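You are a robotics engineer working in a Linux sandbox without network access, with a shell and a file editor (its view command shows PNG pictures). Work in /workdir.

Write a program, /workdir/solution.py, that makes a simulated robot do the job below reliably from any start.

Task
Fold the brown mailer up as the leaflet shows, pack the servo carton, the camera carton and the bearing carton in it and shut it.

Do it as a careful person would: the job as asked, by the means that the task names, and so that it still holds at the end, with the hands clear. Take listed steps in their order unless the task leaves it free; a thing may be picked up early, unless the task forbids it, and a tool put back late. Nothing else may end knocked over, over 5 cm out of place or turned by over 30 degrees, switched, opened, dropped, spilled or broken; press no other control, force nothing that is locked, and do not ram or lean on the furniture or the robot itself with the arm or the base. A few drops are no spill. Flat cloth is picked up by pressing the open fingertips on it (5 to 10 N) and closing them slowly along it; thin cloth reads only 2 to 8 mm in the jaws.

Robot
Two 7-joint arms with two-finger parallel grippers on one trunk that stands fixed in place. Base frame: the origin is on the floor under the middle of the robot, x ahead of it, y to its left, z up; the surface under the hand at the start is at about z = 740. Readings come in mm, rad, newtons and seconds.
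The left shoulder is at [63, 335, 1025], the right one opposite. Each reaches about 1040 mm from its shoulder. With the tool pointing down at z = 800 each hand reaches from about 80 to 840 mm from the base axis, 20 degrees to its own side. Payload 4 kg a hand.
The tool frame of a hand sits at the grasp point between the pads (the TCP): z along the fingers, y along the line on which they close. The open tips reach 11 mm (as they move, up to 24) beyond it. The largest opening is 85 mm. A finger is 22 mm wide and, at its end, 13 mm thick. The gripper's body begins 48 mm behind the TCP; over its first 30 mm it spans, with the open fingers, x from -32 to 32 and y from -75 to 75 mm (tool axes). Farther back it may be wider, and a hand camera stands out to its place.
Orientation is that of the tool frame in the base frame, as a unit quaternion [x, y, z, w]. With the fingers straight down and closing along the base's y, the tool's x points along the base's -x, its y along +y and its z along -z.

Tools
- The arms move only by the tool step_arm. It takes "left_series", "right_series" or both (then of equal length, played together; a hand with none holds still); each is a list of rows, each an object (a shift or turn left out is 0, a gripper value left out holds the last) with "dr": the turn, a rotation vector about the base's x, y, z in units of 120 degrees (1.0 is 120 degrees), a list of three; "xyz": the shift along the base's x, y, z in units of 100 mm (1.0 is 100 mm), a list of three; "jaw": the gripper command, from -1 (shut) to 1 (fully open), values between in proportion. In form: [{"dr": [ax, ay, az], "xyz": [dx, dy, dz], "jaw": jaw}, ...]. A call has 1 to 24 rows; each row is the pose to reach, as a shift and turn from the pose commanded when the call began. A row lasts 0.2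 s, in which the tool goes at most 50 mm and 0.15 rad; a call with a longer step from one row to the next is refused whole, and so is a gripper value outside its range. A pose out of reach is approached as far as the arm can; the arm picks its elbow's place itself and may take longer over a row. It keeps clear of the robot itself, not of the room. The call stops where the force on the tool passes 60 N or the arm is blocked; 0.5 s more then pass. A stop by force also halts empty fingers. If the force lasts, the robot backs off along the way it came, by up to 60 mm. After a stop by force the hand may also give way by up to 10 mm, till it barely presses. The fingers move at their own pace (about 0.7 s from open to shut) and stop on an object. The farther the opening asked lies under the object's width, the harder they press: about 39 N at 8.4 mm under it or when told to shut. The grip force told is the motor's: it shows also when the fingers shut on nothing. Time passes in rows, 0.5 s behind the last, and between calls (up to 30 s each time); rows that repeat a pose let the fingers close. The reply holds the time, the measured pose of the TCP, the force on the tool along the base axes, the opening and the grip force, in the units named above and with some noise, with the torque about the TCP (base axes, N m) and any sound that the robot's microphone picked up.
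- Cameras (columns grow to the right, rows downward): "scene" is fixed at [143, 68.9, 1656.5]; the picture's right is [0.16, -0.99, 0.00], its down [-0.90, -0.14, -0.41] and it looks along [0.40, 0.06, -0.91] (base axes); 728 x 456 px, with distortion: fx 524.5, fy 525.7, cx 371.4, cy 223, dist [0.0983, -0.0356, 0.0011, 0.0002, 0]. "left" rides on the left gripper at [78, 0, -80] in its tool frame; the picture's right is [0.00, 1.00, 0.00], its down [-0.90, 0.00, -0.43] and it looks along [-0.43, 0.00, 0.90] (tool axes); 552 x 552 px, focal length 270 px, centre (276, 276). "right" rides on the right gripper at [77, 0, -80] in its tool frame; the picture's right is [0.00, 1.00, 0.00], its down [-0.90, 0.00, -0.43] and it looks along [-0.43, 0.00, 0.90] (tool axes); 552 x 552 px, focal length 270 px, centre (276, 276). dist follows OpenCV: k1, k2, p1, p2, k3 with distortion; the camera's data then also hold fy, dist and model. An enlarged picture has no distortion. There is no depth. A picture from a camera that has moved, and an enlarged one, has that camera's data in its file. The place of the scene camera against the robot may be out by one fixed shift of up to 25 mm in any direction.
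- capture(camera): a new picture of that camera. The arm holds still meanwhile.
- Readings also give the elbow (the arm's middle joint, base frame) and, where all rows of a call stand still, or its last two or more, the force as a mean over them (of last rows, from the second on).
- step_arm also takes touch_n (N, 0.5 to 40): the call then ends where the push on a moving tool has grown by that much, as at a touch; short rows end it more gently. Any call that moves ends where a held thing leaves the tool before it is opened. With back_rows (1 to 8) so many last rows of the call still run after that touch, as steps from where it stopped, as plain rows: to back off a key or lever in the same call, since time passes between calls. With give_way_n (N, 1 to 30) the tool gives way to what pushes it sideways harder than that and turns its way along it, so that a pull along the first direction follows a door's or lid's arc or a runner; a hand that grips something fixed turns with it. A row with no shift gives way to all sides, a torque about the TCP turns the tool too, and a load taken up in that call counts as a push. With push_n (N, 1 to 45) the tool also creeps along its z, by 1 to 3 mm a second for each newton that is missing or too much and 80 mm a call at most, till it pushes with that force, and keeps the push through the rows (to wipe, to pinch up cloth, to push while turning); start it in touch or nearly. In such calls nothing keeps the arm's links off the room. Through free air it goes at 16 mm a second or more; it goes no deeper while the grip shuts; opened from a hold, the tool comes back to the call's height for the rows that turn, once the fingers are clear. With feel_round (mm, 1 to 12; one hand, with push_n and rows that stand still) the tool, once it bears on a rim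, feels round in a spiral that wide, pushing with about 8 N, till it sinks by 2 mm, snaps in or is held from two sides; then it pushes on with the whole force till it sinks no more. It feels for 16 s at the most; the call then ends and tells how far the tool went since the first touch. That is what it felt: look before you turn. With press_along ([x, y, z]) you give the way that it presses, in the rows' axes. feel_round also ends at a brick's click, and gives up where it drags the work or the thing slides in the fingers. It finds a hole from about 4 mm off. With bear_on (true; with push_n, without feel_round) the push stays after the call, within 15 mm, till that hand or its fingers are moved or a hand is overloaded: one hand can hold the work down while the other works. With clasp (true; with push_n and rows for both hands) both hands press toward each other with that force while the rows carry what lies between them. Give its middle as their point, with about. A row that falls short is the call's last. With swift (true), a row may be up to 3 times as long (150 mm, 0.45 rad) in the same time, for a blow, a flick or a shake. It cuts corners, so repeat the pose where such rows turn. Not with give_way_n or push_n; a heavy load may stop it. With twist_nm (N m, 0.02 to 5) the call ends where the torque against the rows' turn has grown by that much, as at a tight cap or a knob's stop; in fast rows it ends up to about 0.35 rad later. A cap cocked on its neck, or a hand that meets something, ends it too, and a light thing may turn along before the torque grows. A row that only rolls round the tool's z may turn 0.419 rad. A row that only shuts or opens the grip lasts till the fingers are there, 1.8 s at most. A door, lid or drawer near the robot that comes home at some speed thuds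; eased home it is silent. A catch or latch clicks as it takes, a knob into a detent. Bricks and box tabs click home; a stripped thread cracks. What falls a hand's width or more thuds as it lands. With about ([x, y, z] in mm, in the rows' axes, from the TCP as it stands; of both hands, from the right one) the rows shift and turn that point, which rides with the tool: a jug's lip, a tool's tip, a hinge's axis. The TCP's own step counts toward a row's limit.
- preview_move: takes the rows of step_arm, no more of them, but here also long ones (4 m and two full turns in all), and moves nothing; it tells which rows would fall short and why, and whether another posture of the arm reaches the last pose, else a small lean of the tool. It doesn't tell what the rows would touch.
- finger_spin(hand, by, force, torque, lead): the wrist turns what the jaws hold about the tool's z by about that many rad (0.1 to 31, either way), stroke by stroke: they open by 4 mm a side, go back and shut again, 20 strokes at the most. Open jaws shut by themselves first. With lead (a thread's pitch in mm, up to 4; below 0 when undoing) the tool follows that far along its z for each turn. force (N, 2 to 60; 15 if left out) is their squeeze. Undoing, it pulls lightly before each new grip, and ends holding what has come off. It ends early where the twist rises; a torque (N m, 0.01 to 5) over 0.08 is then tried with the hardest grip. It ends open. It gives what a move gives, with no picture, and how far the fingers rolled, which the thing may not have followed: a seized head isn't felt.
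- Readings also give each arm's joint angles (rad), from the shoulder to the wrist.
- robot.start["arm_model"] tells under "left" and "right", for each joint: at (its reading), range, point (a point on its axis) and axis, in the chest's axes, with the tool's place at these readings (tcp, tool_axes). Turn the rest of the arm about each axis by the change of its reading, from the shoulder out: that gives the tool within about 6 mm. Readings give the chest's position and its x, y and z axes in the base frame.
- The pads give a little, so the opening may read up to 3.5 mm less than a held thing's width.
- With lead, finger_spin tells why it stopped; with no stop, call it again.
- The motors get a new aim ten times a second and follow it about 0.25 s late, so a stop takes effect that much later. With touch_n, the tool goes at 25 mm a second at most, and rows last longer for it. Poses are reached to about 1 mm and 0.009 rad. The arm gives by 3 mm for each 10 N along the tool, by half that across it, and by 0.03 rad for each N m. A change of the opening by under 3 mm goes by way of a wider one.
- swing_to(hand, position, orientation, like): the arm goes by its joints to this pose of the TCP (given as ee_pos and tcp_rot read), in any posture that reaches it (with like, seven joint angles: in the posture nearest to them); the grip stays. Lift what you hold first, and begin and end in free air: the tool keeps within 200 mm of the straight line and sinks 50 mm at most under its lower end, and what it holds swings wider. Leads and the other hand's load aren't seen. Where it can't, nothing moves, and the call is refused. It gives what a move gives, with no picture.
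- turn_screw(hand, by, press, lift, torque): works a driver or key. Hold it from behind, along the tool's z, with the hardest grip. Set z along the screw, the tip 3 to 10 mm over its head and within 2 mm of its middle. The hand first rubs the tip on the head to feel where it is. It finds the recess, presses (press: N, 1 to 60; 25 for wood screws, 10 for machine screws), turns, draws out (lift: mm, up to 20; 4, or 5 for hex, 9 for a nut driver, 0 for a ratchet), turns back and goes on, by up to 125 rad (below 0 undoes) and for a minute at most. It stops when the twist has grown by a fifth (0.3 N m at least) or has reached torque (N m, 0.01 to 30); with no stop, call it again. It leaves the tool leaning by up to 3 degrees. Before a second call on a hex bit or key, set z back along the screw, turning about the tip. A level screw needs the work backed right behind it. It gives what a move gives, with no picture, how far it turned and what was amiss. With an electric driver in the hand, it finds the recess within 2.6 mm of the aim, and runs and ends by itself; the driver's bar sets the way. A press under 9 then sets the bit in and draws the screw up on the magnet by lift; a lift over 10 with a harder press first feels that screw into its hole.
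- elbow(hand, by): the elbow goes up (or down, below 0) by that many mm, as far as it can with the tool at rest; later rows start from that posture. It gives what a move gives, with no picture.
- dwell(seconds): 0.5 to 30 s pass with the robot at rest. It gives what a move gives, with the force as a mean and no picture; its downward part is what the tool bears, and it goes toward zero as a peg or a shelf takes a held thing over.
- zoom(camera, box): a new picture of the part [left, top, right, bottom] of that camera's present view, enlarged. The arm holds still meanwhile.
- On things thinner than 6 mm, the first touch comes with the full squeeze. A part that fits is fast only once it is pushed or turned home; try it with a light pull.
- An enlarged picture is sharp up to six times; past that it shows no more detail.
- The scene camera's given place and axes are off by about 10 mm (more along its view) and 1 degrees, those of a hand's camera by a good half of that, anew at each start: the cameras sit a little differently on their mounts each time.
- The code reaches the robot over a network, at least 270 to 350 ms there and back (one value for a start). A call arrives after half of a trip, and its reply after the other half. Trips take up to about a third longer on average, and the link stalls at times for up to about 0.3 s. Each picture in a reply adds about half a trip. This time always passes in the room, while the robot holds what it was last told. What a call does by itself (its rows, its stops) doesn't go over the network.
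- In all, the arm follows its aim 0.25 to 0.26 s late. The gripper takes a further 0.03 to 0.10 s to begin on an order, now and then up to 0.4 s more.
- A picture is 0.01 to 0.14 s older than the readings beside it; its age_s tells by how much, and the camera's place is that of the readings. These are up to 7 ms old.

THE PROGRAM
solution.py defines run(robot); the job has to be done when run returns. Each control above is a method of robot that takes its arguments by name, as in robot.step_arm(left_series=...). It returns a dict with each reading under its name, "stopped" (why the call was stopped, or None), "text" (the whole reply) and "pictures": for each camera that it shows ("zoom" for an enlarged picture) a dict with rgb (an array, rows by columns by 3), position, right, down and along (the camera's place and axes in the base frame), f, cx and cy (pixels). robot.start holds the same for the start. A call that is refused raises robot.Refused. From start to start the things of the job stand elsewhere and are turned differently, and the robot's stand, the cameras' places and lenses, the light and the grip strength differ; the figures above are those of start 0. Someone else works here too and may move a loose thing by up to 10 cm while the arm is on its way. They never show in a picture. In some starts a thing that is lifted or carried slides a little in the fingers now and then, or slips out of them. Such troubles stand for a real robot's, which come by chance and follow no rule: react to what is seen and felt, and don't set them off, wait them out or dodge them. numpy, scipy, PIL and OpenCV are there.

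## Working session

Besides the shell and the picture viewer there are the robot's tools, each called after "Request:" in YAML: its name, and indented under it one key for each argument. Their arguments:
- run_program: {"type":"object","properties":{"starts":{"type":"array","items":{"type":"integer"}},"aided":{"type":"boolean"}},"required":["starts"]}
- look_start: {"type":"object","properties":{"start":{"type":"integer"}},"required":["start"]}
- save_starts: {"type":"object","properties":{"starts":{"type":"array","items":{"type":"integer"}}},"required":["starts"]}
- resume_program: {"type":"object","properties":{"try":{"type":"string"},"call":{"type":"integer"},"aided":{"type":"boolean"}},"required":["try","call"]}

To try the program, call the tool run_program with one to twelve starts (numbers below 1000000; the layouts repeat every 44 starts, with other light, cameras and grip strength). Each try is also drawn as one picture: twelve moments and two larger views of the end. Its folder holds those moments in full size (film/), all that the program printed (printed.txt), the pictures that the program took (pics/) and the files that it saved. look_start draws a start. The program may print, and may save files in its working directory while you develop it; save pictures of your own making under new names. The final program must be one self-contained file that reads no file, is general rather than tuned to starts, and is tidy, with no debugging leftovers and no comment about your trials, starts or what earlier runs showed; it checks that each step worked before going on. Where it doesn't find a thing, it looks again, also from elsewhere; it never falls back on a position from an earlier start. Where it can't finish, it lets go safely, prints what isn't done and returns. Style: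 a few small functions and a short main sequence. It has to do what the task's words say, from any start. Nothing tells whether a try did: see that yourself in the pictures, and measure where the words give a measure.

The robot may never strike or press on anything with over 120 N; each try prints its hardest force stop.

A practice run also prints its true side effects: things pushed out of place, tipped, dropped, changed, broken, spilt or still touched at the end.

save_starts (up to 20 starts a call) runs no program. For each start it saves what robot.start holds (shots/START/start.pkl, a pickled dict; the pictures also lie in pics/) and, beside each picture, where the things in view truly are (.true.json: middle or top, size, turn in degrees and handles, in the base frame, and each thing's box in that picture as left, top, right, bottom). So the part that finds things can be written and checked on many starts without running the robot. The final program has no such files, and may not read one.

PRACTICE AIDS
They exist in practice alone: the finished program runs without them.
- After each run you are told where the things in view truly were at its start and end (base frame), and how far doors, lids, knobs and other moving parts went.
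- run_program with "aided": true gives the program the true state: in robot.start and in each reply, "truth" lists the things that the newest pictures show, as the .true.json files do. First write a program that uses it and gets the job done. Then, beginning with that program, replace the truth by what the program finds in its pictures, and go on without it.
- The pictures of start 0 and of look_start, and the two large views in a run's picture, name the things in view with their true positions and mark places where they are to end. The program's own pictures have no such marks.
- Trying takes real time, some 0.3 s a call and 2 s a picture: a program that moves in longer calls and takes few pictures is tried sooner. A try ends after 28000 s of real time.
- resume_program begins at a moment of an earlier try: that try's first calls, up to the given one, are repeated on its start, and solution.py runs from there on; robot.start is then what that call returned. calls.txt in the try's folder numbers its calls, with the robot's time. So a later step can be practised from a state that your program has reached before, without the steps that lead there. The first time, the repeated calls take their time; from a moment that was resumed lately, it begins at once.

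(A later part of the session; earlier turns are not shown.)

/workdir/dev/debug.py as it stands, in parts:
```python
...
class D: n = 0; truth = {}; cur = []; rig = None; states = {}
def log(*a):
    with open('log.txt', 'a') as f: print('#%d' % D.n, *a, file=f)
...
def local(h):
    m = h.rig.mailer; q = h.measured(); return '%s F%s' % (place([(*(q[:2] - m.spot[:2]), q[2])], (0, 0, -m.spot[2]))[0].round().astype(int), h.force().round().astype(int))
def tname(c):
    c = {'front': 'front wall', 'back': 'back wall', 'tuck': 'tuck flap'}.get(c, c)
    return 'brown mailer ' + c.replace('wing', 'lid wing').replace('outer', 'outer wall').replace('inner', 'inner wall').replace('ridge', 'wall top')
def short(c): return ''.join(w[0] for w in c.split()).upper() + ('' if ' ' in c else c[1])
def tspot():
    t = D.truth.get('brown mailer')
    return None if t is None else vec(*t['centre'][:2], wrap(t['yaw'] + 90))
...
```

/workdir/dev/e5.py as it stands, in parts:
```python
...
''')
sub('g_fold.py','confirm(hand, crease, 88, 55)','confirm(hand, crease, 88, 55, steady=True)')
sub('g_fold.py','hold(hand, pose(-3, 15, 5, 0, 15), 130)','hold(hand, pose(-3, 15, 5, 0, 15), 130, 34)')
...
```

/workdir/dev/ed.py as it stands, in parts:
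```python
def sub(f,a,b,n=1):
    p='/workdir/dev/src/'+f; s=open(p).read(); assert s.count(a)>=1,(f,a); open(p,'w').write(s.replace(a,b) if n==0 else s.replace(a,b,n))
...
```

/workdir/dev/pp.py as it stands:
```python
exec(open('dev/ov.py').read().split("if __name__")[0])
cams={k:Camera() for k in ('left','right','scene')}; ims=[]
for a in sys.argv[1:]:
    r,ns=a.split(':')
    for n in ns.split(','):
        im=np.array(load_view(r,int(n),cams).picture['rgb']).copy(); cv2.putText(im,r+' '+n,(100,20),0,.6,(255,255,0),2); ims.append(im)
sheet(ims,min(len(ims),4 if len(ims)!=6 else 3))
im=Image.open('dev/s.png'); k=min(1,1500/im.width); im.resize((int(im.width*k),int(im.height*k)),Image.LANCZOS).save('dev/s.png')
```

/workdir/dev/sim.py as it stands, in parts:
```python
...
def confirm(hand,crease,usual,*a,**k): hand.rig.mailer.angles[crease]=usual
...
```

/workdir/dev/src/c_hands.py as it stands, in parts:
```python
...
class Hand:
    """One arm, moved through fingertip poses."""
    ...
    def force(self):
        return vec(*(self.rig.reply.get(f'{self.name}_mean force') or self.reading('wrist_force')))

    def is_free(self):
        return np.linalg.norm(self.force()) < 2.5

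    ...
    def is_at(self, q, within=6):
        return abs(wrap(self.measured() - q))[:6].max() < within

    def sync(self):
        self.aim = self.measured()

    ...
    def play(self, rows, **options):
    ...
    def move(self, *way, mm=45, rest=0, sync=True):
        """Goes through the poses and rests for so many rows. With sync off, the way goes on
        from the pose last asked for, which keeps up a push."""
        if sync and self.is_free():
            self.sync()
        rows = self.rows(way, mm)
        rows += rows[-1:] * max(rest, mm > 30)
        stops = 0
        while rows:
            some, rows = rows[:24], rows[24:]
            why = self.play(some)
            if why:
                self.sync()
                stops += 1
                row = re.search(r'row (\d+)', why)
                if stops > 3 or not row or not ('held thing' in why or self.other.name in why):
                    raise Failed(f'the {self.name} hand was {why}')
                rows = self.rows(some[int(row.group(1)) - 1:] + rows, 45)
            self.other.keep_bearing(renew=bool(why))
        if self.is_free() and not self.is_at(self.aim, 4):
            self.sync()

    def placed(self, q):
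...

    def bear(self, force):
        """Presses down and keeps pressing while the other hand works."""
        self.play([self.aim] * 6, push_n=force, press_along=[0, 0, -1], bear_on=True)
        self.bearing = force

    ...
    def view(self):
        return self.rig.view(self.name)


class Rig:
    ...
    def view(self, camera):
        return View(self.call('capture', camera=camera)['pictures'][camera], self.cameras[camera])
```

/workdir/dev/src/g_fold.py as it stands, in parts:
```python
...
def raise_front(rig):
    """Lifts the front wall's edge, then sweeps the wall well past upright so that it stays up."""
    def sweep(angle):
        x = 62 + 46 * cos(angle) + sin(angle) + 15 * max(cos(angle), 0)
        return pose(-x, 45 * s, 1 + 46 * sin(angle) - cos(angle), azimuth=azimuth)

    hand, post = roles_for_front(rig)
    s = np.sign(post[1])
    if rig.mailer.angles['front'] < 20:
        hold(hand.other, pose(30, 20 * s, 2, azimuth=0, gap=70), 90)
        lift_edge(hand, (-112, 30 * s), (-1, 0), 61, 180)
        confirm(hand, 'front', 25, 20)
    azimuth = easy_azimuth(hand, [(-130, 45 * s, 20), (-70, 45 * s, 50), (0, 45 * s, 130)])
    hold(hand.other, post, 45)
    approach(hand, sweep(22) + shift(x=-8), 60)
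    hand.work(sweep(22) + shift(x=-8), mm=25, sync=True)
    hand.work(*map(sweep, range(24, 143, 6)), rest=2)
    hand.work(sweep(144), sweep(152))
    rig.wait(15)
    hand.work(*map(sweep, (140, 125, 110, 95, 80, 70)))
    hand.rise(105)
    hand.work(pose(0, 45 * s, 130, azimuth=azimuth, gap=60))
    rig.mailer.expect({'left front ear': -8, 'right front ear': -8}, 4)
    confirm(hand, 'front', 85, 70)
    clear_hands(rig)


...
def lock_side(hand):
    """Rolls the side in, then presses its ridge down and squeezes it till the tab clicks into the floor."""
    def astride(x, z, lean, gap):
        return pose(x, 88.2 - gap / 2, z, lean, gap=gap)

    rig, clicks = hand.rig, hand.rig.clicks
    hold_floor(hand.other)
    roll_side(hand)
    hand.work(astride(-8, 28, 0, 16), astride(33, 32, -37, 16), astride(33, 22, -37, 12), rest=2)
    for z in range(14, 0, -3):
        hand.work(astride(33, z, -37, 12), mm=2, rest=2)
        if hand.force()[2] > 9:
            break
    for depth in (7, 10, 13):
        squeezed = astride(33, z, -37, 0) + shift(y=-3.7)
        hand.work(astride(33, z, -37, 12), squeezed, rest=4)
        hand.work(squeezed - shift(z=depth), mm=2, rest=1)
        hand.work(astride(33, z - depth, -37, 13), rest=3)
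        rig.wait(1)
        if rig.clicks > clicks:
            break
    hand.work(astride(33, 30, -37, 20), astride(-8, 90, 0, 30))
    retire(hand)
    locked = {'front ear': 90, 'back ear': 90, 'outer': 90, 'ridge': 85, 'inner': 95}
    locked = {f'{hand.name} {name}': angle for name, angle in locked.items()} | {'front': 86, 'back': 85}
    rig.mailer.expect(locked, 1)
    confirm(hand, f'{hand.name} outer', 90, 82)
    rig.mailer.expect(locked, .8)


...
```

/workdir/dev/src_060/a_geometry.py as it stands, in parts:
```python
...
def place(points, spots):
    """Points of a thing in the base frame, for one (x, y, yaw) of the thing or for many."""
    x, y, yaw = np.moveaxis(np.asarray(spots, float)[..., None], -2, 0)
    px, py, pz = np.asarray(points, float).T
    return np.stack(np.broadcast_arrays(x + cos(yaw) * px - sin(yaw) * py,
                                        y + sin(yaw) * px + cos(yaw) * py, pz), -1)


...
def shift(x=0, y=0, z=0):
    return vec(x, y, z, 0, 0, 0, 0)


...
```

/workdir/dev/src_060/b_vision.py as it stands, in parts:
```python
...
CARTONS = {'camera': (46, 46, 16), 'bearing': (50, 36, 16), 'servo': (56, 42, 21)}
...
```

```bash
cd /workdir; dev/J 065_start38 524 592; echo; dev/J 065_start14 556 580; echo; grep -n 'STEP 24' runs/065_start43/log.txt runs/065_start5/log.txt; python3 dev/pp.py 065_38:543,544,545,587,588,589
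```

```text
#525 | [-15 92 60] F[-1 3 30] | [111 -100 151] F[0 -1 0] 
#527 | [-15 91 60] F[-2 2 31] | [95 -15 153] F[0 0 0] 
#528 | [-15 91 60] F[-2 1 31] | [-22 -16 126] F[1 0 1] 
#529 | [-15 91 60] F[-1 2 31] | [-31 -16 127] F[0 0 1] 
#530 | [-15 91 60] F[-1 1 31] | [-12 -16 111] F[-2 0 2] 
#531 | [-15 91 60] F[-1 1 30] | [-23 -16 84] F[0 1 2] 
#532 | [-15 91 60] F[-2 1 31] | [-39 -16 91] F[1 -2 1] 
#533 | [-15 91 60] F[-1 1 31] | [-41 -15 67] F[1 0 7] 
#534 | dwell | [-15 91 60] F[-1 1 30] | [-41 -15 67] F[1 0 7] 
#535 | [-15 91 60] F[-2 2 30] | [-42 -14 105] F[0 -1 0] 
#536 | [-15 91 60] F[-2 1 31] | [-83 -32 111] F[1 0 0] 
#537 | swing | [-15 91 60] F[-1 2 31] | [-81 -30 109] F[0 0 0] 
#538 | [-15 91 60] F[0 1 32] | [-83 -30 51] F[-3 0 1] 
#539 | [-12 92 60] F[2 2 28] | [-65 -30 52] F[-8 -5 6] 
#540 | [-12 92 60] F[1 2 29] | [-81 -31 51] F[0 -1 2] 
#541 | [-12 92 60] F[2 2 29] | [-83 -29 150] F[0 -1 -1] 
#542 | [-12 92 60] F[2 3 30] | [112 -101 150] F[0 1 -1] 
#543 | swing | [-12 92 60] F[0 1 29] | [109 -99 150] F[0 0 -1] 
#546 | [-14 93 60] F[1 2 29] | [95 -108 150] F[0 0 0] 
#547 | [-14 93 60] F[1 1 29] | [92 -135 191] F[1 0 0] 
#548 | [-14 93 60] F[1 2 30] | [-175 -205 278] F[0 0 1] 
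#549 | [-20 95 81] F[0 -1 1] | [-174 -205 277] F[-1 0 0] 
#550 | [-20 95 82] F[0 0 0] | [-174 -205 277] F[0 0 0] 
#551 | [-21 111 129] F[0 1 -1] | [-174 -205 277] F[0 0 0] 
#552 | [-21 112 163] F[0 0 0] | [-174 -205 277] F[-1 0 0] 
#553 | swing | [-21 111 163] F[1 0 1] | [-174 -205 277] F[0 0 0] 
#554 | [-15 340 279] F[-1 0 0] | [-174 -205 277] F[0 0 1] 
#555 | [-15 340 279] F[0 0 0] | [-22 -219 140] F[0 0 1] 
#556 | [-20 222 140] F[-1 0 0] | [-22 -219 140] F[0 0 0] 
#557 | swing | [-20 222 140] F[0 -1 0] | [-22 -219 140] F[1 0 0] 
#558 | [-25 219 141] F[0 0 0] | [-22 -219 140] F[0 0 1] 
#559 | [-25 105 98] F[0 0 0] | [-23 -220 139] F[0 0 1] 
#561 | [-26 93 69] F[0 0 0] | [-22 -219 139] F[1 0 0] 
#562 | [-14 94 68] F[0 -1 1] | [-22 -219 139] F[0 -1 0] 
#564 | [-15 92 70] F[-1 -1 1] | [-23 -219 139] F[0 0 0] 
#565 | [-15 92 62] F[0 0 0] | [-23 -219 139] F[0 0 1] 
#566 | [-14 90 61] F[-4 2 25] | [-24 -219 140] F[0 0 0] 
#567 | [-14 90 61] F[-5 3 30] | [-23 -218 150] F[0 1 0] 
#568 | [-14 90 61] F[-4 3 29] | [111 -191 149] F[0 -1 -1] 
#569 | [-14 90 61] F[-4 3 30] | [109 -102 150] F[0 0 0] 
#571 | [-14 90 61] F[-4 2 29] | [92 -17 151] F[0 0 0] 
#572 | [-14 90 61] F[-5 3 30] | [-25 -16 125] F[-2 -1 2] 
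#573 | [-14 90 61] F[-4 3 29] | [-33 -15 127] F[-2 -1 2] 
#574 | [-14 90 61] F[-2 2 29] | [-14 -15 109] F[-2 0 1] 
#575 | [-14 90 61] F[-3 2 30] | [-24 -16 83] F[-1 -1 0] 
#576 | [-14 90 61] F[-4 2 30] | [-40 -15 91] F[2 -2 2] 
#577 | [-14 89 61] F[-3 2 29] | [-45 -15 63] F[1 0 1] 
#578 | dwell | [-14 89 61] F[-3 1 29] | [-45 -15 63] F[0 0 1] 
#579 | [-14 89 61] F[-2 2 30] | [-45 -16 109] F[0 0 1] 
#580 | [-14 89 61] F[-3 1 30] | [-82 -31 111] F[0 0 1] 
#581 | swing | [-14 89 61] F[-2 0 29] | [-82 -30 110] F[0 0 1] 
#582 | [-14 89 61] F[-2 0 29] | [-82 -30 49] F[-1 0 0] 
#583 | [-14 89 61] F[-2 1 29] | [-62 -30 50] F[-4 -2 1] 
#584 | [-14 89 61] F[-2 0 29] | [-81 -30 50] F[1 0 -1] 
#585 | [-14 89 61] F[-2 1 28] | [-82 -28 150] F[0 0 0] 
#586 | [-14 89 61] F[-2 1 30] | [109 -102 151] F[-1 0 -1] 
#587 | swing | [-14 89 61] F[-1 0 29] | [110 -100 150] F[0 0 0] 
#590 | [-15 91 61] F[-2 0 29] | [-177 -204 279] F[0 0 0] 
#591 | [-16 92 86] F[0 0 1] | [-176 -204 278] F[-1 0 0] 
#592 | [-16 92 111] F[0 1 0] | [-176 -204 278] F[0 0 0] 

#557 | [-16 93 60] F[-2 0 29] | [109 -100 149] F[-1 0 0] 
#559 | [-16 93 60] F[-2 0 30] | [91 -15 151] F[0 0 0] 
#560 | [-16 93 60] F[-1 1 29] | [-25 -15 124] F[0 1 2] 
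#561 | [-16 93 60] F[-1 0 29] | [-33 -15 124] F[0 0 1] 
#562 | [-16 93 60] F[-1 1 28] | [-14 -15 109] F[-3 1 1] 
#563 | [-15 93 60] F[-1 -1 30] | [-26 -15 82] F[0 -1 1] 
#564 | [-15 93 60] F[-2 1 29] | [-41 -14 89] F[1 1 1] 
#565 | [-15 93 60] F[-1 0 29] | [-44 -15 65] F[1 1 7] 
#566 | dwell | [-15 93 60] F[-1 0 29] | [-44 -15 65] F[0 1 7] 
#567 | [-15 93 60] F[-1 0 28] | [-46 -15 106] F[0 0 -1] 
#568 | [-15 93 60] F[-1 0 28] | [-82 -30 110] F[0 1 1] 
#569 | swing | [-15 93 60] F[-1 0 29] | [-82 -31 109] F[-1 -1 0] 
#570 | [-15 93 60] F[0 0 30] | [-84 -30 51] F[-2 -2 1] 
#571 | [-12 95 59] F[2 2 28] | [-64 -30 52] F[-7 -5 5] 
#572 | [-12 95 59] F[3 2 28] | [-82 -29 50] F[0 -1 0] 
#573 | [-12 95 59] F[3 1 29] | [-83 -30 150] F[1 1 0] 
#574 | [-12 95 59] F[2 1 30] | [111 -98 152] F[-1 0 1] 
#575 | swing | [-12 95 59] F[2 1 29] | [110 -99 151] F[0 0 1] 
#578 | [-14 96 59] F[3 1 29] | [93 -109 150] F[0 0 0] 
#579 | [-14 96 59] F[3 1 29] | [91 -136 191] F[0 0 0] 
#580 | [-14 96 59] F[2 2 29] | [-198 -257 280] F[0 0 0] 

runs/065_start43/log.txt:156:#548 STEP 24 shut right t=1171 19:21:26
runs/065_start5/log.txt:156:#535 STEP 24 shut right t=1140 19:21:32Traceback (most recent call last):
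  File "/workdir/dev/pp.py", line 6, in <module>
    im=np.array(load_view(r,int(n),cams).picture['rgb']).copy(); cv2.putText(im,r+' '+n,(100,20),0,.6,(255,255,0),2); ims.append(im)
                ~~~~~~~~~^^^^^^^^^^^^^^^
  File "<string>", line 12, in load_view
KeyError: 543
```

```bash
cd /workdir; python3 dev/pp.py 065_38:544,545,588,589 065_14:576,577; dev/J 065_start43 548 570; dev/J 065_start5 535 556
```

```text
#549 | [-16 91 60] F[-1 0 30] | [110 -100 150] F[0 0 0] 
#551 | [-16 90 60] F[-2 0 30] | [92 -16 150] F[0 0 0] 
#552 | [-16 90 60] F[-1 -1 29] | [-24 -16 125] F[0 0 1] 
#553 | [-16 90 60] F[-2 1 29] | [-33 -16 125] F[0 0 0] 
#554 | [-16 90 60] F[-1 1 29] | [-13 -15 108] F[-2 -1 2] 
#555 | [-16 91 60] F[-1 0 30] | [-25 -16 82] F[-2 -1 2] 
#556 | [-16 91 60] F[-2 0 29] | [-39 -17 89] F[2 -2 3] 
#557 | [-16 91 60] F[-1 1 29] | [-45 -15 61] F[0 0 1] 
#558 | dwell | [-16 91 60] F[-1 0 29] | [-45 -16 61] F[0 0 1] 
#559 | [-16 91 60] F[-2 1 29] | [-45 -16 109] F[0 0 0] 
#560 | [-16 91 60] F[0 1 29] | [-81 -30 111] F[0 0 1] 
#561 | swing | [-16 91 60] F[0 0 29] | [-82 -30 109] F[1 -2 0] 
#562 | [-16 91 60] F[0 1 29] | [-81 -30 52] F[0 0 0] 
#563 | [-16 90 60] F[-1 0 29] | [-63 -30 51] F[-4 -1 2] 
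#564 | [-16 90 60] F[-1 0 29] | [-82 -30 50] F[0 -1 1] 
#565 | [-16 90 60] F[-1 0 28] | [-83 -29 150] F[0 0 0] 
#566 | [-16 90 60] F[-1 0 28] | [111 -103 149] F[1 0 -1] 
#567 | swing | [-16 90 60] F[-1 0 28] | [110 -100 150] F[-1 0 1] 
#570 | [-16 91 60] F[0 0 30] | [-172 -274 280] F[0 0 0] 
#536 | [-16 91 61] F[-2 1 31] | [111 -100 151] F[0 0 0] 
#538 | [-16 91 61] F[-2 1 30] | [93 -16 152] F[0 0 0] 
#539 | [-16 91 61] F[-2 1 30] | [-23 -13 126] F[0 1 1] 
#540 | [-16 91 61] F[-1 1 30] | [-30 -14 126] F[0 0 0] 
#541 | [-16 91 61] F[-2 0 30] | [-12 -15 111] F[-2 0 2] 
#542 | [-16 91 61] F[-2 1 30] | [-22 -15 84] F[-1 0 1] 
#543 | [-16 91 61] F[-2 0 30] | [-38 -16 90] F[3 -1 2] 
#544 | [-16 91 61] F[-1 0 30] | [-43 -16 61] F[-1 0 3] 
#545 | dwell | [-16 91 61] F[-1 1 30] | [-43 -16 61] F[0 0 1] 
#546 | [-16 91 61] F[-1 1 30] | [-44 -15 108] F[0 0 -1] 
#547 | [-16 91 61] F[-1 1 29] | [-80 -29 112] F[1 0 0] 
#548 | swing | [-16 91 61] F[-1 1 29] | [-82 -30 110] F[0 0 0] 
#549 | [-16 91 61] F[-1 0 29] | [-80 -30 49] F[0 0 0] 
#550 | [-16 91 61] F[0 0 30] | [-63 -32 51] F[-5 -2 3] 
#551 | [-16 91 61] F[-1 0 28] | [-81 -31 49] F[0 1 0] 
#552 | [-16 91 61] F[-1 0 30] | [-85 -30 151] F[0 -1 -1] 
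#553 | [-16 91 61] F[-1 0 30] | [112 -99 155] F[-1 0 0] 
#554 | swing | [-16 91 61] F[0 0 30] | [111 -100 150] F[0 1 1] Traceback (most recent call last):
  File "/workdir/dev/pp.py", line 6, in <module>
    im=np.array(load_view(r,int(n),cams).picture['rgb']).copy(); cv2.putText(im,r+' '+n,(100,20),0,.6,(255,255,0),2); ims.append(im)
                ~~~~~~~~~^^^^^^^^^^^^^^^
  File "<string>", line 12, in load_view
KeyError: 577
```

View /workdir/dev/s.png

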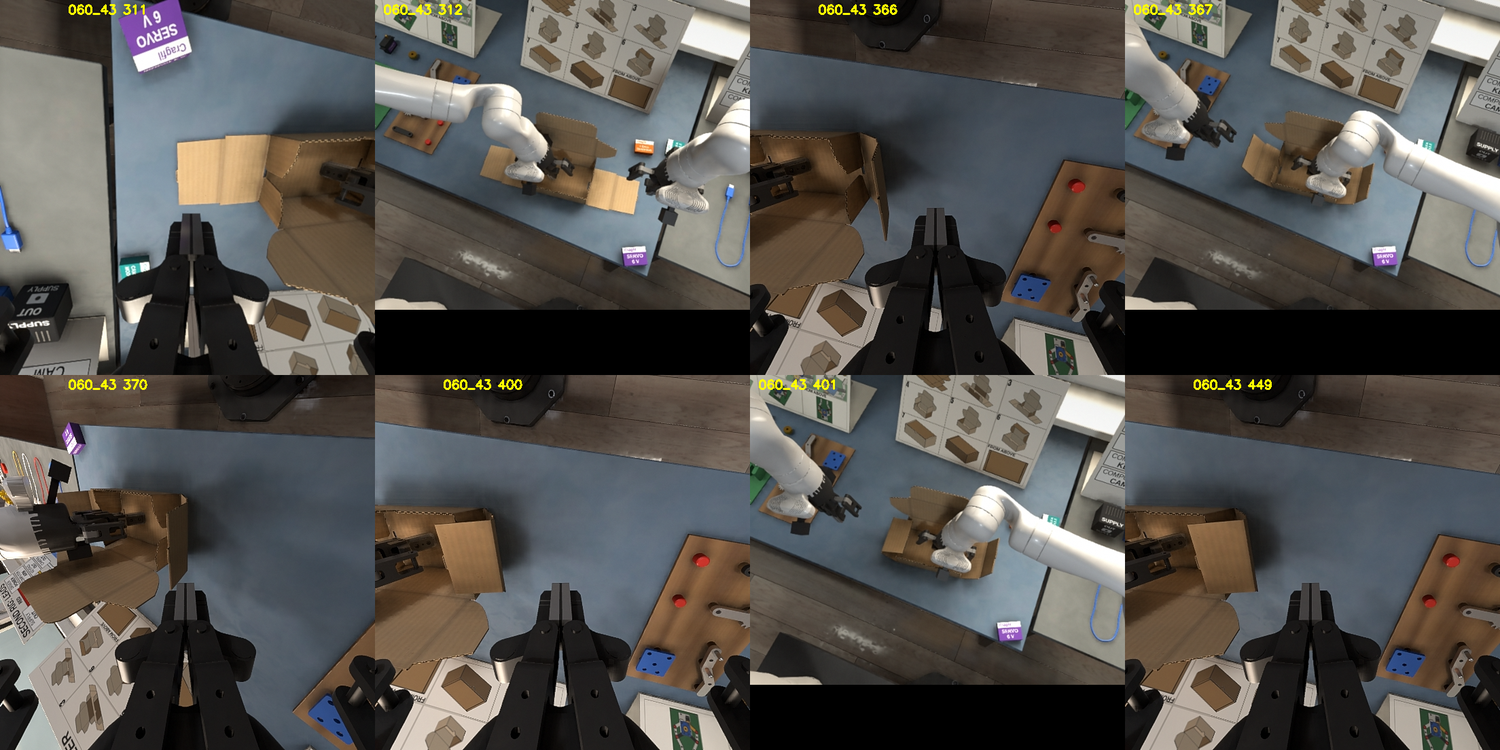

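```bash
cd /workdir; grep -n capture runs/065_start38/calls.txt | tail -8; grep -n capture runs/065_start14/calls.txt | tail -8; python3 dev/pp.py 065_38:544,545,588,589 065_14:576
```

```text
526:526 1125.2 s capture
544:544 1167.4 s capture
545:545 1167.9 s capture
560:560 1222.0 s capture
563:563 1225.2 s capture
570:570 1237.5 s capture
588:588 1278.0 s capture
589:589 1278.6 s capture
557:557 1212.7 s capture
575:575 1254.1 s capture
576:576 1254.6 s capture
591:591 1308.5 s capture
594:594 1311.6 s capture
602:602 1326.3 s capture
621:621 1369.2 s capture
622:622 1369.8 s capture
```

View /workdir/dev/s.png

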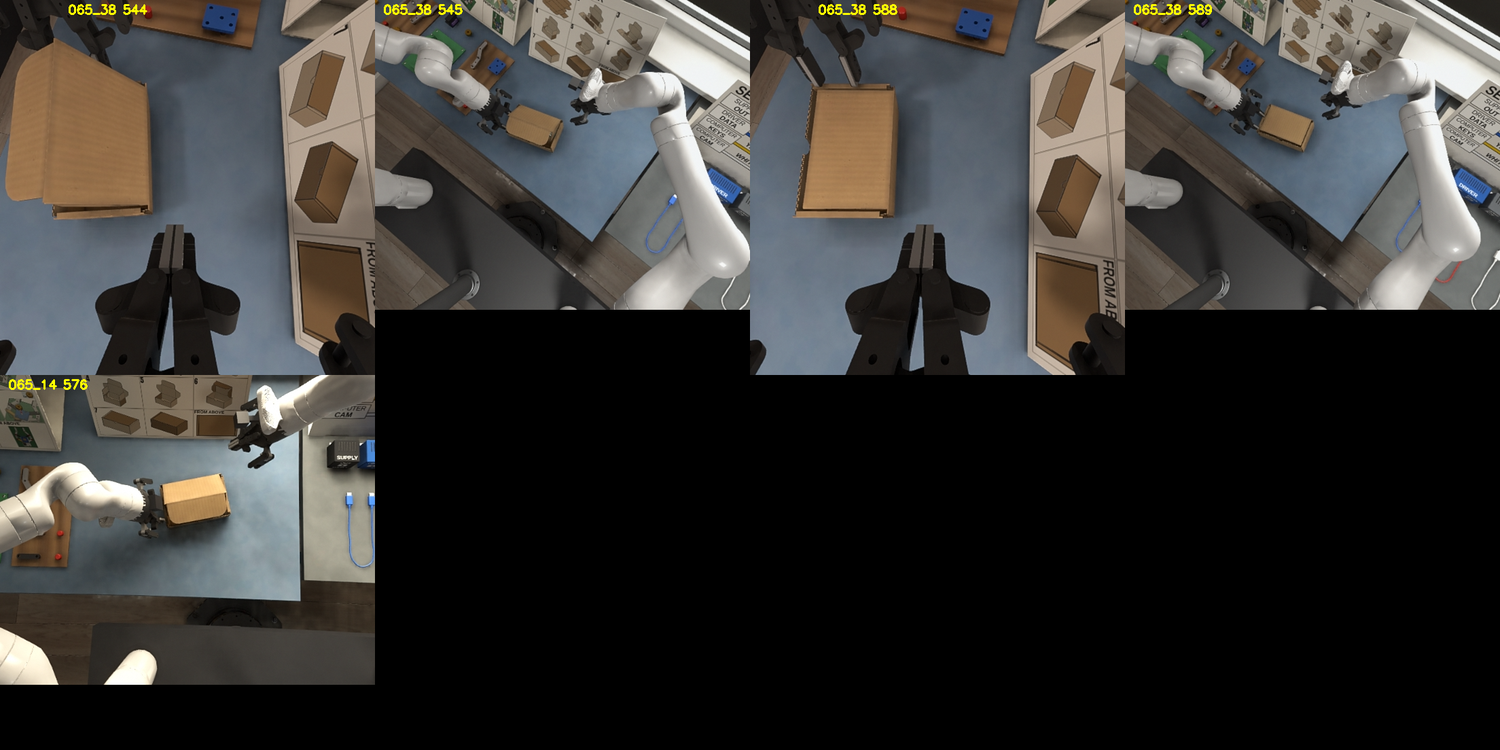

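```bash
cd /workdir; for d in runs/05[4-9]_* runs/06[0-9]_*; do [ -f $d/log.txt ] && grep -A12 'confirm right wing' $d/log.txt | grep -E 'confirm (right wing|lid)' | sed -E 's/(LFE|LBE|RFE|RBE|LO|LR|LI|RO|RR|RI) -?[0-9]+\/-?[0-9]+ ?//g' | tr '\n' ' ' | sed "s|^|$(basename $d) |" | cut -c1-210 && echo; done | grep confirm
```

```text
058_start0 #563  confirm right wing 93 | Fr 87/97 Ba 91/81 Li 2/12 Tu 56/54 LW 96/92 RW 96/93 #636  confirm lid 80 | Fr 91/88 Li 80/80 Tu 98/88 LW 98/93 RW 95/94  
058_start14 #561  confirm right wing 90 | Fr 86/95 Ba 90/83 Li 3/9 Tu 54/55 LW 96/97 RW 95/90 #588  confirm lid 22 | Fr 86/86 Li 52/22 Tu 37/88 LW 92/100 RW 95/91  
058_start23 #579  confirm right wing 107 | Fr 87/97 Ba 91/82 Li 4/13 Tu 59/53 LW 96/90 RW 96/107 
058_start4 #552  confirm right wing 99 | Fr 83/97 Ba 91/81 Li 0/9 Tu 55/55 LW 96/89 RW 96/99  #580  confirm lid 27 | Fr 83/83 Tu 34/88 LW 95/87 RW 96/102  
059_start11 #564  confirm right wing 95 | Fr 86/86 Ba 89/85 Li -1/5 Tu 63/22 LW 95/92 RW 89/95  #588  confirm lid 93 | Fr 91/92 Ba 89/88 Li 93/93 Tu 87/88 LW 94/92 RW 89/92  
059_start22 #536  confirm right wing 94 | Fr 85/86 Ba 84/85 Li 12/11 Tu 55/56 LW 91/83 RW 90/94 #560  confirm lid 23 | Fr 90/91 Ba 90/88 Li 92/23 Tu 87/88 LW 91/92 RW 90/62  #606  confirm lid 17 | Fr 90/91 Ba 9
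059_start35 #601  confirm right wing 101 | Fr 89/86 Ba 89/85 Li -1/8 Tu 63/19 LW 94/93 RW 88/101  #626  confirm lid 93 | Fr 91/92 Ba 89/88 Li 92/93 Tu 87/88 LW 94/92 RW 89/92  
059_start39 #511  confirm right wing 92 | Fr 87/87 Ba 90/85 Li -1/7 Tu 57/52 LW 91/92 RW 91/92  #535  confirm lid 92 | Fr 90/91 Ba 90/88 Li 92/92 Tu 88/88 LW 91/92 RW 91/92  
059_start43 #600  confirm right wing 99 | Fr 89/79 Ba 91/90 Li 16/17 Tu 56/33 LW 90/84 RW 46/99  
060_start22 #570  confirm right wing 90 | Fr 86/87 Ba 85/85 Li 9/9 Tu 57/60 LW 90/90 RW 92/90  #592  confirm lid 93 | Fr 91/91 Ba 90/88 Li 93/93 Tu 87/88 LW 90/90 RW 92/90  
060_start24 #551  confirm right wing 90 | Fr 86/86 Ba 89/87 Li 1/4 Tu 58/49 LW 90/90 RW 90/90  #572  confirm lid 92 | Fr 89/90 Ba 91/88 Li 91/92 Tu 88/88 LW 90/90 RW 90/90  
060_start42 #531  confirm right wing 90 | Fr 89/89 Ba 90/88 Li 1/5 Tu 58/54 LW 91/90 RW 94/90  #552  confirm lid 93 | Fr 91/92 Ba 89/88 Li 93/93 Tu 87/88 LW 91/90 RW 94/90  
065_start10 #569  confirm right wing 90 | Fr 87/87 Ba 89/88 Li 3/5 Tu 56/52 LW 91/90 RW 89/90  #590  confirm lid 92 | Fr 90/90 Ba 91/88 Li 92/92 Tu 88/88 LW 91/90 RW 89/90  
065_start14 #556  confirm right wing 90 | Fr 86/87 Ba 88/87 Li 3/4 Tu 57/54 LW 89/90 RW 91/90  #577  confirm lid 52 | Fr 85/86 Ba 83/82 Li 51/52 Tu 66/88 LW 89/90 RW 91/90  
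065_start25 #607  confirm right wing 90 | Fr 88/87 Ba 90/88 Li 2/6 Tu 58/57 LW 91/90 RW 93/90  #628  confirm lid 92 | Fr 90/91 Ba 90/88 Li 92/92 Tu 88/88 LW 91/90 RW 93/90  
065_start37 #532  confirm right wing 90 | Fr 88/88 Ba 84/84 Li 9/9 Tu 57/57 LW 91/90 RW 92/90  #553  confirm lid 92 | Fr 90/90 Ba 91/89 Li 92/92 Tu 88/88 LW 91/90 RW 92/90  
065_start38 #524  confirm right wing 90 | Fr 86/87 Ba 91/88 Li -0/6 Tu 58/52 LW 91/90 RW 93/90  #545  confirm lid 52 | Fr 87/88 Ba 83/83 Li 51/52 Tu 67/88 LW 91/90 RW 93/89  
065_start43 #548  confirm right wing 90 | Fr 87/87 Ba 86/86 Li 5/6 Tu 57/57 LW 90/90 RW 90/90  #569  confirm lid 94 | Fr 91/92 Ba 89/88 Li 93/94 Tu 86/88 LW 89/90 RW 90/90  
065_start5 #535  confirm right wing 90 | Fr 88/87 Ba 89/87 Tu 58/57 LW 91/90 RW 90/90  #556  confirm lid 93 | Fr 91/92 Ba 89/88 Li 93/93 Tu 86/88 LW 91/90 RW 90/90  
065_start6 #567  confirm right wing 90 | Fr 87/87 Ba 88/87 Li 6/7 Tu 56/54 LW 91/90 RW 92/90  #588  confirm lid 91 | Fr 90/90 Ba 91/88 Li 91/91 Tu 89/88 LW 91/90 RW 92/90  
065_start8 #549  confirm right wing 90 | Fr 84/85 Ba 89/88 Li 2/4 Tu 55/42 LW 91/90 RW 92/90 #570  confirm lid 93 | Fr 90/91 Ba 90/89 Li 92/93 Tu 88/88 LW 91/90 RW 92/90  
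```

```bash
cd /workdir; python3 dev/o9.py 065 | cut -c1-200; cat dev/o9.py
```

```text
065_start10 l ('88', '82') z14 F15 o7.6/17 CLICK[-1]
065_start10 r ('88', '83') z14 F11 o8.2/19 CLICK[-1]
065_start14 l ('86', '82') z14 F8 o8.1/18 CLICK[0]
065_start14 r ('86', '83') z12 F10 o8.1/16  | z10 F10 o8.1/39 CLICK[-1]
065_start25 l ('89', '83') z14 F12 o8.1/18 CLICK[-1]
065_start25 r ('89', '83') z12 F7 o7.9/11 CLICK[-1]
065_start37 l ('89', '78') z13 F12 o8.0/20  | z12 F10 o8.0/36 CLICK[0]
065_start37 r ('88', '83') z15 F12 o7.8/37  | z13 F10 o7.9/37 CLICK[-1]
065_start38 l ('87', '83') z14 F11 o8.0/31 CLICK[-1]
065_start38 r ('87', '83') z15 F11 o7.9/12 CLICK[-1]
065_start43 l ('87', '80') z14 F9 o8.1/17  | z13 F6 o8.0/20 CLICK[0]
065_start43 r ('87', '83') z14 F11 o8.2/20  | z12 F7 o8.1/20 CLICK[-1]
/065_start5 l ('88', '83') z14 F17 o8.6/19 CLICK[-1]
/065_start5 r ('88', '83') z14 F10 o7.7/21 CLICK[-1]
/065_start6 l ('87', '81') z13 F14 o7.8/20  | z12 F11 o8.0/38 CLICK[-1]
/065_start6 r ('87', '83') z12 F10 o8.1/38 CLICK[-1]
/065_start8 l ('85', '82') z14 F11 o7.7/40 CLICK[-1]
/065_start8 r ('84', '83') z14 F12 o7.8/28 CLICK[-1]
import pickle,glob,re,sys,numpy as np
for d in sorted(sum([glob.glob('/workdir/runs/%s*'%a) for a in sys.argv[1:]],[])):
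    try: L=open(d+'/log.txt').read().split('\n'); f=open(d+'/trace.pk','rb')
    except: continue
    T={}
    while True:
        try: r=pickle.load(f); T[r[0]]=r
        except EOFError: break
    J={int(l.split()[0][1:]):l for l in open(d+'/joints.txt')}
    steps=[(int(l.split()[0][1:]),l) for l in L if ' STEP ' in l or ' END' in l]
    clicks=[int(l.split()[0][1:]) for l in L if 'click' in l]
    for (a,l),(b,_) in zip(steps,steps[1:]):
        if 'lock_side' not in l: continue
        h=l.split()[4]; out=[]
        for n in range(a+3,b):
            if n in T and T[n][1]=='dwell' and T[n][2]['seconds']==1 and n-2 in T and n-3 in T:
                p=J[n-3].split('|')[-2 if h=='left' else -1]; z=re.findall(r'-?\d+',p)[2]
                c=[k-n for k in clicks if n-7<k<=n]
                out.append('z%s F%.0f o%.1f/%.0f %s'%(z,T[n-3][3][h+'_wrist_force'][2],T[n-2][3][h+'_opening'],T[n-2][3][h+'_grip_force'],'CLICK%s'%c if c else ''))
        pre=[x for x in L if 'confirm' in x and int(x.split()[0][1:])<=a][-1]; m=re.search(r'Fr (\d+)/\d+ Ba (\d+)',pre)
        print(d[-11:],h[0],m and m.groups(),' | '.join(out[:4]))
```

```bash
cd /workdir/dev; python3 - <<'E'
from ed import *
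sub('g_fold.py',"for depth in (7, 10, 13):","for depth in (9, 12, 15):")
sub('g_fold.py',"""        confirm(hand, 'front', 25, 20)
""","""        try:
            confirm(hand, 'front', 25, 20)
        except Failed:
            hand.other.bear(24, drag=15)  # the table's own edge may be in the finger's way
            rig.mailer.spot += (15, 0, 0)
            raise
""")
sub('c_hands.py','''    def bear(self, force):
        """Presses down and keeps pressing while the other hand works."""
        self.play([self.aim] * 6, push_n=force, press_along=[0, 0, -1], bear_on=True)
''','''    def bear(self, force, drag=0):
        """Presses down, drags what it presses so far ahead, and keeps pressing while the other hand works."""
        rows = np.linspace(self.aim, self.aim + shift(x=drag), 6)
        self.play(rows, push_n=force, press_along=[0, 0, -1], bear_on=True)
''')
sub('c_hands.py','''        if self.is_free() and not self.is_at(self.aim, 4):
            self.sync()
''','''        if self.is_free() and not self.is_at(self.aim, 4):
            self.sync()
''')
E
cat > x_shut.py <<'E'

_shut = shut
def shut(hand):
    w = Hand.work
    def peek(self, *way, **k):
        w(self, *way, **k)
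        if self is hand and hand.rig.station is None:
            f = self.force()
            self.rig.view('scene'); self.rig.view('left')
            log('PEEK', local(self), ' '.join('%s %.0f' % (short(c), D.truth[tname(c)]['now']) for c in ('front', 'back', 'lid', 'tuck', 'left wing', 'right wing') if tname(c) in D.truth and D.n - D.truth[tname(c)]['n'] < 3),
                [place([(*(D.truth[c + ' carton']['centre'][:2] - tspot()[:2]), D.truth[c + ' carton']['centre'][2] - 740)], (0, 0, -tspot()[2]))[0].round() for c in CARTONS if D.n - D.truth[c + ' carton']['n'] < 3])
    Hand.work = peek
    try: _shut(hand)
    finally: Hand.work = w
E
cd ..; dev/mk 0: fail=4 extra=dev/x_shut.py; python3 dev/sim.py 0:3 15 22 29 39 42 25 | tail -30
```

```text
1584 lines 19:32
0 survey | swing(6) -51@25 -43@39 -37@22
1 make_room | Rj7(1) 12@42
2 raise_front | Lj4(1) 2@25 | Lj7(3) 9@25 12@22 14@29 | Rj7(1) 7@15
time 231.0
```

Request:
run_program:
  starts: [15,29,66,25,10,38,14,27,13,36,31,0]
  aided: true

```text
start 15: the program ran to its end; ended at 894 s after 401 calls; force stops 0; side effects: spares mailer front is still touched; picture: runs/066_start15/film.png
truly, at the start (base frame, mm): brown mailer middle [545.0, 145.0, 741.0], turned -24.0 degrees; servo carton middle [550.0, -118.0, 750.0], turned -84.0 degrees; brown mailer inside top [546.0, 149.0, 742.0], turned -24.0 degrees; camera carton middle [618.0, -88.0, 748.0], turned -5.0 degrees; bearing carton middle [673.0, -157.0, 748.0], turned -165.0 degrees; brown mailer left back ear middle [480.0, 262.0, 741.0], turned to 0.0 degrees (shut 90.0, open 0.0); brown mailer left outer wall middle [437.0, 194.0, 741.0], turned to -0.0 degrees (shut 90.0, open 0.0); brown mailer back wall middle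 [578.0, 220.0, 741.0], turned to -0.0 degrees (shut 90.0, open 0.0); brown mailer left wall top middle [407.0, 207.0, 741.0], turned to -0.0 degrees (shut 90.0, open 0.0); brown mailer left lid wing middle [521.0, 334.0, 741.0], turned to 0.0 degrees (shut 90.0, open 0.0); brown mailer left inner wall middle [378.0, 221.0, 741.0], turned to -0.0 degrees (shut 90.0, open 0.0); brown mailer left front ear middle [414.0, 117.0, 741.0], turned to -0.0 degrees (shut 90.0, open 0.0); brown mailer lid middle [611.0, 293.0, 741.0], turned to -0.0 degrees (shut 90.0, open 0.0); blue plug middle [578.0, -335.0, 745.0], turned -90.0 degrees; brown mailer front wall middle [511.0, 71.0, 741.0], turned to 0.0 degrees (shut 90.0, open 0.0); blue lead middle [471.0, -365.0, 742.0]
truly, at the end (base frame, mm): brown mailer middle [365.0, 567.0, 988.0], turned -106.0 degrees; servo carton middle [561.0, -140.0, 750.0], turned -84.0 degrees; brown mailer inside top [369.0, 568.0, 987.0], turned -106.0 degrees; camera carton middle [679.0, -62.0, 748.0], turned 9.0 degrees; bearing carton middle [673.0, -157.0, 748.0], turned -165.0 degrees; brown mailer front wall middle [338.0, 525.0, 1019.0], turned to 91.0 degrees (shut 90.0, open 0.0); brown mailer right front ear middle [343.0, 490.0, 939.0], turned to 88.7 degrees (shut 90.0, open 0.0); brown mailer tuck flap middle [469.0, 453.0, 1042.0], turned to 77.3 degrees (shut 90.0, open 0.0); brown mailer lid middle [467.0, 505.0, 1009.0], turned to 12.9 degrees (shut 90.0, open 0.0); brown mailer left wall top middle [409.0, 566.0, 1082.0], turned to 85.2 degrees (shut 90.0, open 0.0); brown mailer back wall middle [427.0, 565.0, 978.0], turned to 82.8 degrees (shut 90.0, open 0.0); brown mailer right back ear middle [396.0, 510.0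, 916.0], turned to 85.3 degrees (shut 90.0, open 0.0); brown mailer right outer wall middle [359.0, 494.0, 904.0], turned to 41.9 degrees (shut 90.0, open 0.0); brown mailer left outer wall middle [394.0, 590.0, 1073.0], turned to 89.6 degrees (shut 90.0, open 0.0); brown mailer right lid wing middle [451.0, 451.0, 927.0], turned to 5.4 degrees (shut 90.0, open 0.0); brown mailer right wall top middle [367.0, 464.0, 892.0], turned to 1.0 degrees (shut 90.0, open 0.0)
truly, parts that move: brown mailer left back ear turns from 90 (shut) to 0 (open) degrees: 0 at the start, -0.4 to 145.7 on the way, 89.8 at the end; brown mailer left outer wall turns from 90 (shut) to 0 (open) degrees: -0 at the start, -0.1 to 90.5 on the way, 89.6 at the end; brown mailer back wall turns from 90 (shut) to 0 (open) degrees: -0 at the start, -0.1 to 134.6 on the way, 82.8 at the end; brown mailer left wall top turns from 90 (shut) to 0 (open) degrees: -0 at the start, -3.7 to 85.8 on the way, 85.2 at the end; brown mailer left lid wing turns from 90 (shut) to 0 (open) degrees: 0 at the start, 0 to 0.2 on the way, 0.1 at the end; brown mailer left inner wall turns from 90 (shut) to 0 (open) degrees: -0 at the start, -0 to 125.8 on the way, 93.9 at the end; brown mailer left front ear turns from 90 (shut) to 0 (open) degrees: -0 at the start, -13.8 to 150.2 on the way, 89.5 at the end; brown mailer lid turns from 90 (shut) to 0 (open) degrees: -0 at the start, -0.6 to 29.7 on the way, 12.9 at the end
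lock_side: the mailer has been moved
lock_side: the mailer is not seen
lock_side: the mailer is not seen
lock_side: the mailer is not seen
Not done: lock_side, put_in, slide_aside, put_in, slide_aside, put_in, fold_wing, fold_tuck, fold_wing, shut

start 29: the program ran to its end; ended at 1324 s after 590 calls; force stops 1, the hardest at 60 N; side effects: none; picture: runs/066_start29/film.png
truly, at the start (base frame, mm): brown mailer middle [532.0, 154.0, 741.0], turned -168.0 degrees; servo carton middle [631.0, -133.0, 750.0], turned -45.0 degrees; brown mailer inside top [533.0, 150.0, 742.0], turned -168.0 degrees; camera carton middle [621.0, -231.0, 748.0], turned 53.0 degrees; bearing carton middle [714.0, -181.0, 748.0], turned 63.0 degrees; brown mailer front wall middle [515.0, 234.0, 741.0], turned to 0.0 degrees (shut 90.0, open 0.0); brown mailer right front ear middle [411.0, 211.0, 741.0], turned to -0.0 degrees (shut 90.0, open 0.0); brown mailer tuck flap middle [581.0, -79.0, 741.0], turned to -0.0 degrees (shut 90.0, open 0.0); brown mailer right outer wall middle [417.0, 130.0, 741.0], turned to -0.0 degrees (shut 90.0, open 0.0); brown mailer left front ear middle [620.0, 255.0, 741.0], turned to -0.0 degrees (shut 90.0, open 0.0); brown mailer right wall top middle [385.0, 123.0, 741.0], turned to -0.0 degrees (shut 90.0, open 0.0); brown mailer right lid wing middle [468.0, -25.0, 741.0], turned to 0.0 degrees (shut 90.0, open 0.0); brown mailer left outer wall middle [647.0, 179.0, 741.0], turned to -0.0 degrees (shut 90.0, open 0.0); pin cap middle [510.0, 418.0, 752.0], turned 90.0 degrees; brown mailer back wall middle [549.0, 74.0, 741.0], turned to -0.0 degrees (shut 90.0, open 0.0); pin cap middle [445.0, 418.0, 752.0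], turned 90.0 degrees
truly, at the end (base frame, mm): brown mailer middle [476.0, 147.0, 741.0], turned -79.0 degrees; claw link middle [445.0, 495.0, 757.0], turned -90.0 degrees; pin cap middle [445.0, 418.0, 752.0], turned 90.0 degrees; brown mailer right wall top middle [492.0, 64.0, 802.0], turned to 84.9 degrees (shut 90.0, open 0.0); gear arm middle [510.0, 495.0, 757.0], turned -90.0 degrees; pin cap middle [510.0, 418.0, 752.0], turned 90.0 degrees; brown mailer right outer wall middle [493.0, 61.0, 772.0], turned to 89.6 degrees (shut 90.0, open 0.0); brown mailer right lid wing middle [493.0, 72.0, 777.0], turned to 91.9 degrees (shut 90.0, open 0.0); brown mailer right inner wall middle [491.0, 67.0, 773.0], turned to 94.4 degrees (shut 90.0, open 0.0); parts board middle [560.0, 470.0, 747.0], turned -90.0 degrees; brown mailer left wall top middle [460.0, 230.0, 802.0], turned to 81.4 degrees (shut 90.0, open 0.0); brown mailer lid middle [478.0, 147.0, 800.0], turned to 92.8 degrees (shut 90.0, open 0.0); brown mailer front wall middle [426.0, 137.0, 771.0], turned to 91.0 degrees (shut 90.0, open 0.0); brown mailer tuck flap middle [429.0, 137.0, 771.0], turned to 86.7 degrees (shut 90.0, open 0.0); brown mailer left outer wall middle [459.0, 232.0, 772.0], turned to 89.6 degrees (shut 90.0, open 0.0); brown mailer left inner wall middle [460.0, 226.0, 773.0], turned to 97.9 degrees (shut 90.0, open 0.0)
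truly, parts that move: brown mailer front wall turns from 90 (shut) to 0 (open) degrees: 0 at the start, 0 to 147.4 on the way, 91 at the end; brown mailer right front ear turns from 90 (shut) to 0 (open) degrees: -0 at the start, -20.8 to 145.9 on the way, 89.4 at the end; brown mailer tuck flap turns from 90 (shut) to 0 (open) degrees: -0 at the start, -39.1 to 118.1 on the way, 86.7 at the end; brown mailer right outer wall turns from 90 (shut) to 0 (open) degrees: -0 at the start, -0.1 to 90.5 on the way, 89.6 at the end; brown mailer left front ear turns from 90 (shut) to 0 (open) degrees: -0 at the start, -20.8 to 148.3 on the way, 90 at the end; brown mailer right wall top turns from 90 (shut) to 0 (open) degrees: -0 at the start, -1.3 to 88.5 on the way, 84.9 at the end; brown mailer right lid wing turns from 90 (shut) to 0 (open) degrees: 0 at the start, -0.8 to 166.7 on the way, 91.9 at the end; brown mailer left outer wall turns from 90 (shut) to 0 (open) degrees: -0 at the start, -0 to 90.5 on the way, 89.6 at the end
raise_back: the tuck crease stands at 1 degrees
The mailer is folded, packed and shut.

start 66: the program ran to its end; ended at 1314 s after 631 calls; force stops 0; side effects: none; picture: runs/066_start66/film.png
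truly, at the start (base frame, mm): brown mailer middle [537.0, 191.0, 741.0], turned -138.0 degrees; servo carton middle [454.0, -123.0, 750.0], turned 54.0 degrees; brown mailer inside top [539.0, 188.0, 742.0], turned -138.0 degrees; camera carton middle [742.0, -167.0, 748.0], turned 144.0 degrees; bearing carton middle [658.0, -143.0, 748.0], turned 157.0 degrees; brown mailer right lid wing middle [570.0, 4.0, 741.0], turned to 0.0 degrees (shut 90.0, open 0.0); brown mailer right front ear middle [404.0, 180.0, 741.0], turned to -0.0 degrees (shut 90.0, open 0.0); brown mailer right outer wall middle [449.0, 113.0, 741.0], turned to -0.0 degrees (shut 90.0, open 0.0); brown mailer right wall top middle [424.0, 91.0, 741.0], turned to -0.0 degrees (shut 90.0, open 0.0); brown mailer right inner wall middle [400.0, 70.0, 741.0], turned to -0.0 degrees (shut 90.0, open 0.0); brown mailer front wall middle [483.0, 252.0, 741.0], turned to 0.0 degrees (shut 90.0, open 0.0); blue plug middle [629.0, -385.0, 745.0], turned -90.0 degrees; blue lead middle [521.0, -415.0, 742.0]; brown mailer right back ear middle [510.0, 61.0, 741.0], turned to 0.0 degrees (shut 90.0, open 0.0); brown mailer tuck flap middle [695.0, 13.0, 741.0], turned to -0.0 degrees (shut 90.0, open 0.0); brown mailer back wall middle [591.0, 130.0, 741.0], turned to -0.0 degrees (shut 90.0, open 0.0)
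truly, at the end (base frame, mm): claw link middle [445.0, 495.0, 757.0], turned -90.0 degrees; pin cap middle [445.0, 418.0, 752.0], turned 90.0 degrees; gear arm middle [510.0, 495.0, 757.0], turned -90.0 degrees; brown mailer right wall top middle [508.0, 63.0, 802.0], turned to 85.3 degrees (shut 90.0, open 0.0); pin cap middle [510.0, 418.0, 752.0], turned 90.0 degrees; brown mailer right outer wall middle [508.0, 61.0, 772.0], turned to 89.6 degrees (shut 90.0, open 0.0); brown mailer right inner wall middle [507.0, 67.0, 773.0], turned to 94.0 degrees (shut 90.0, open 0.0); brown mailer right lid wing middle [513.0, 73.0, 778.0], turned to 91.6 degrees (shut 90.0, open 0.0); parts board middle [560.0, 470.0, 747.0], turned -90.0 degrees; brown mailer left wall top middle [463.0, 226.0, 802.0], turned to 83.9 degrees (shut 90.0, open 0.0); brown mailer front wall middle [436.0, 131.0, 771.0], turned to 91.1 degrees (shut 90.0, open 0.0); brown mailer tuck flap middle [442.0, 133.0, 773.0], turned to 81.5 degrees (shut 90.0, open 0.0); brown mailer lid middle [493.0, 147.0, 801.0], turned to 97.5 degrees (shut 90.0, open 0.0); brown mailer left outer wall middle [462.0, 229.0, 772.0], turned to 89.6 degrees (shut 90.0, open 0.0); brown mailer left inner wall middle [464.0, 223.0, 773.0], turned to 95.4 degrees (shut 90.0, open 0.0); brown mailer left lid wing middle [473.0, 221.0, 778.0], turned to 91.4 degrees (shut 90.0, open 0.0)
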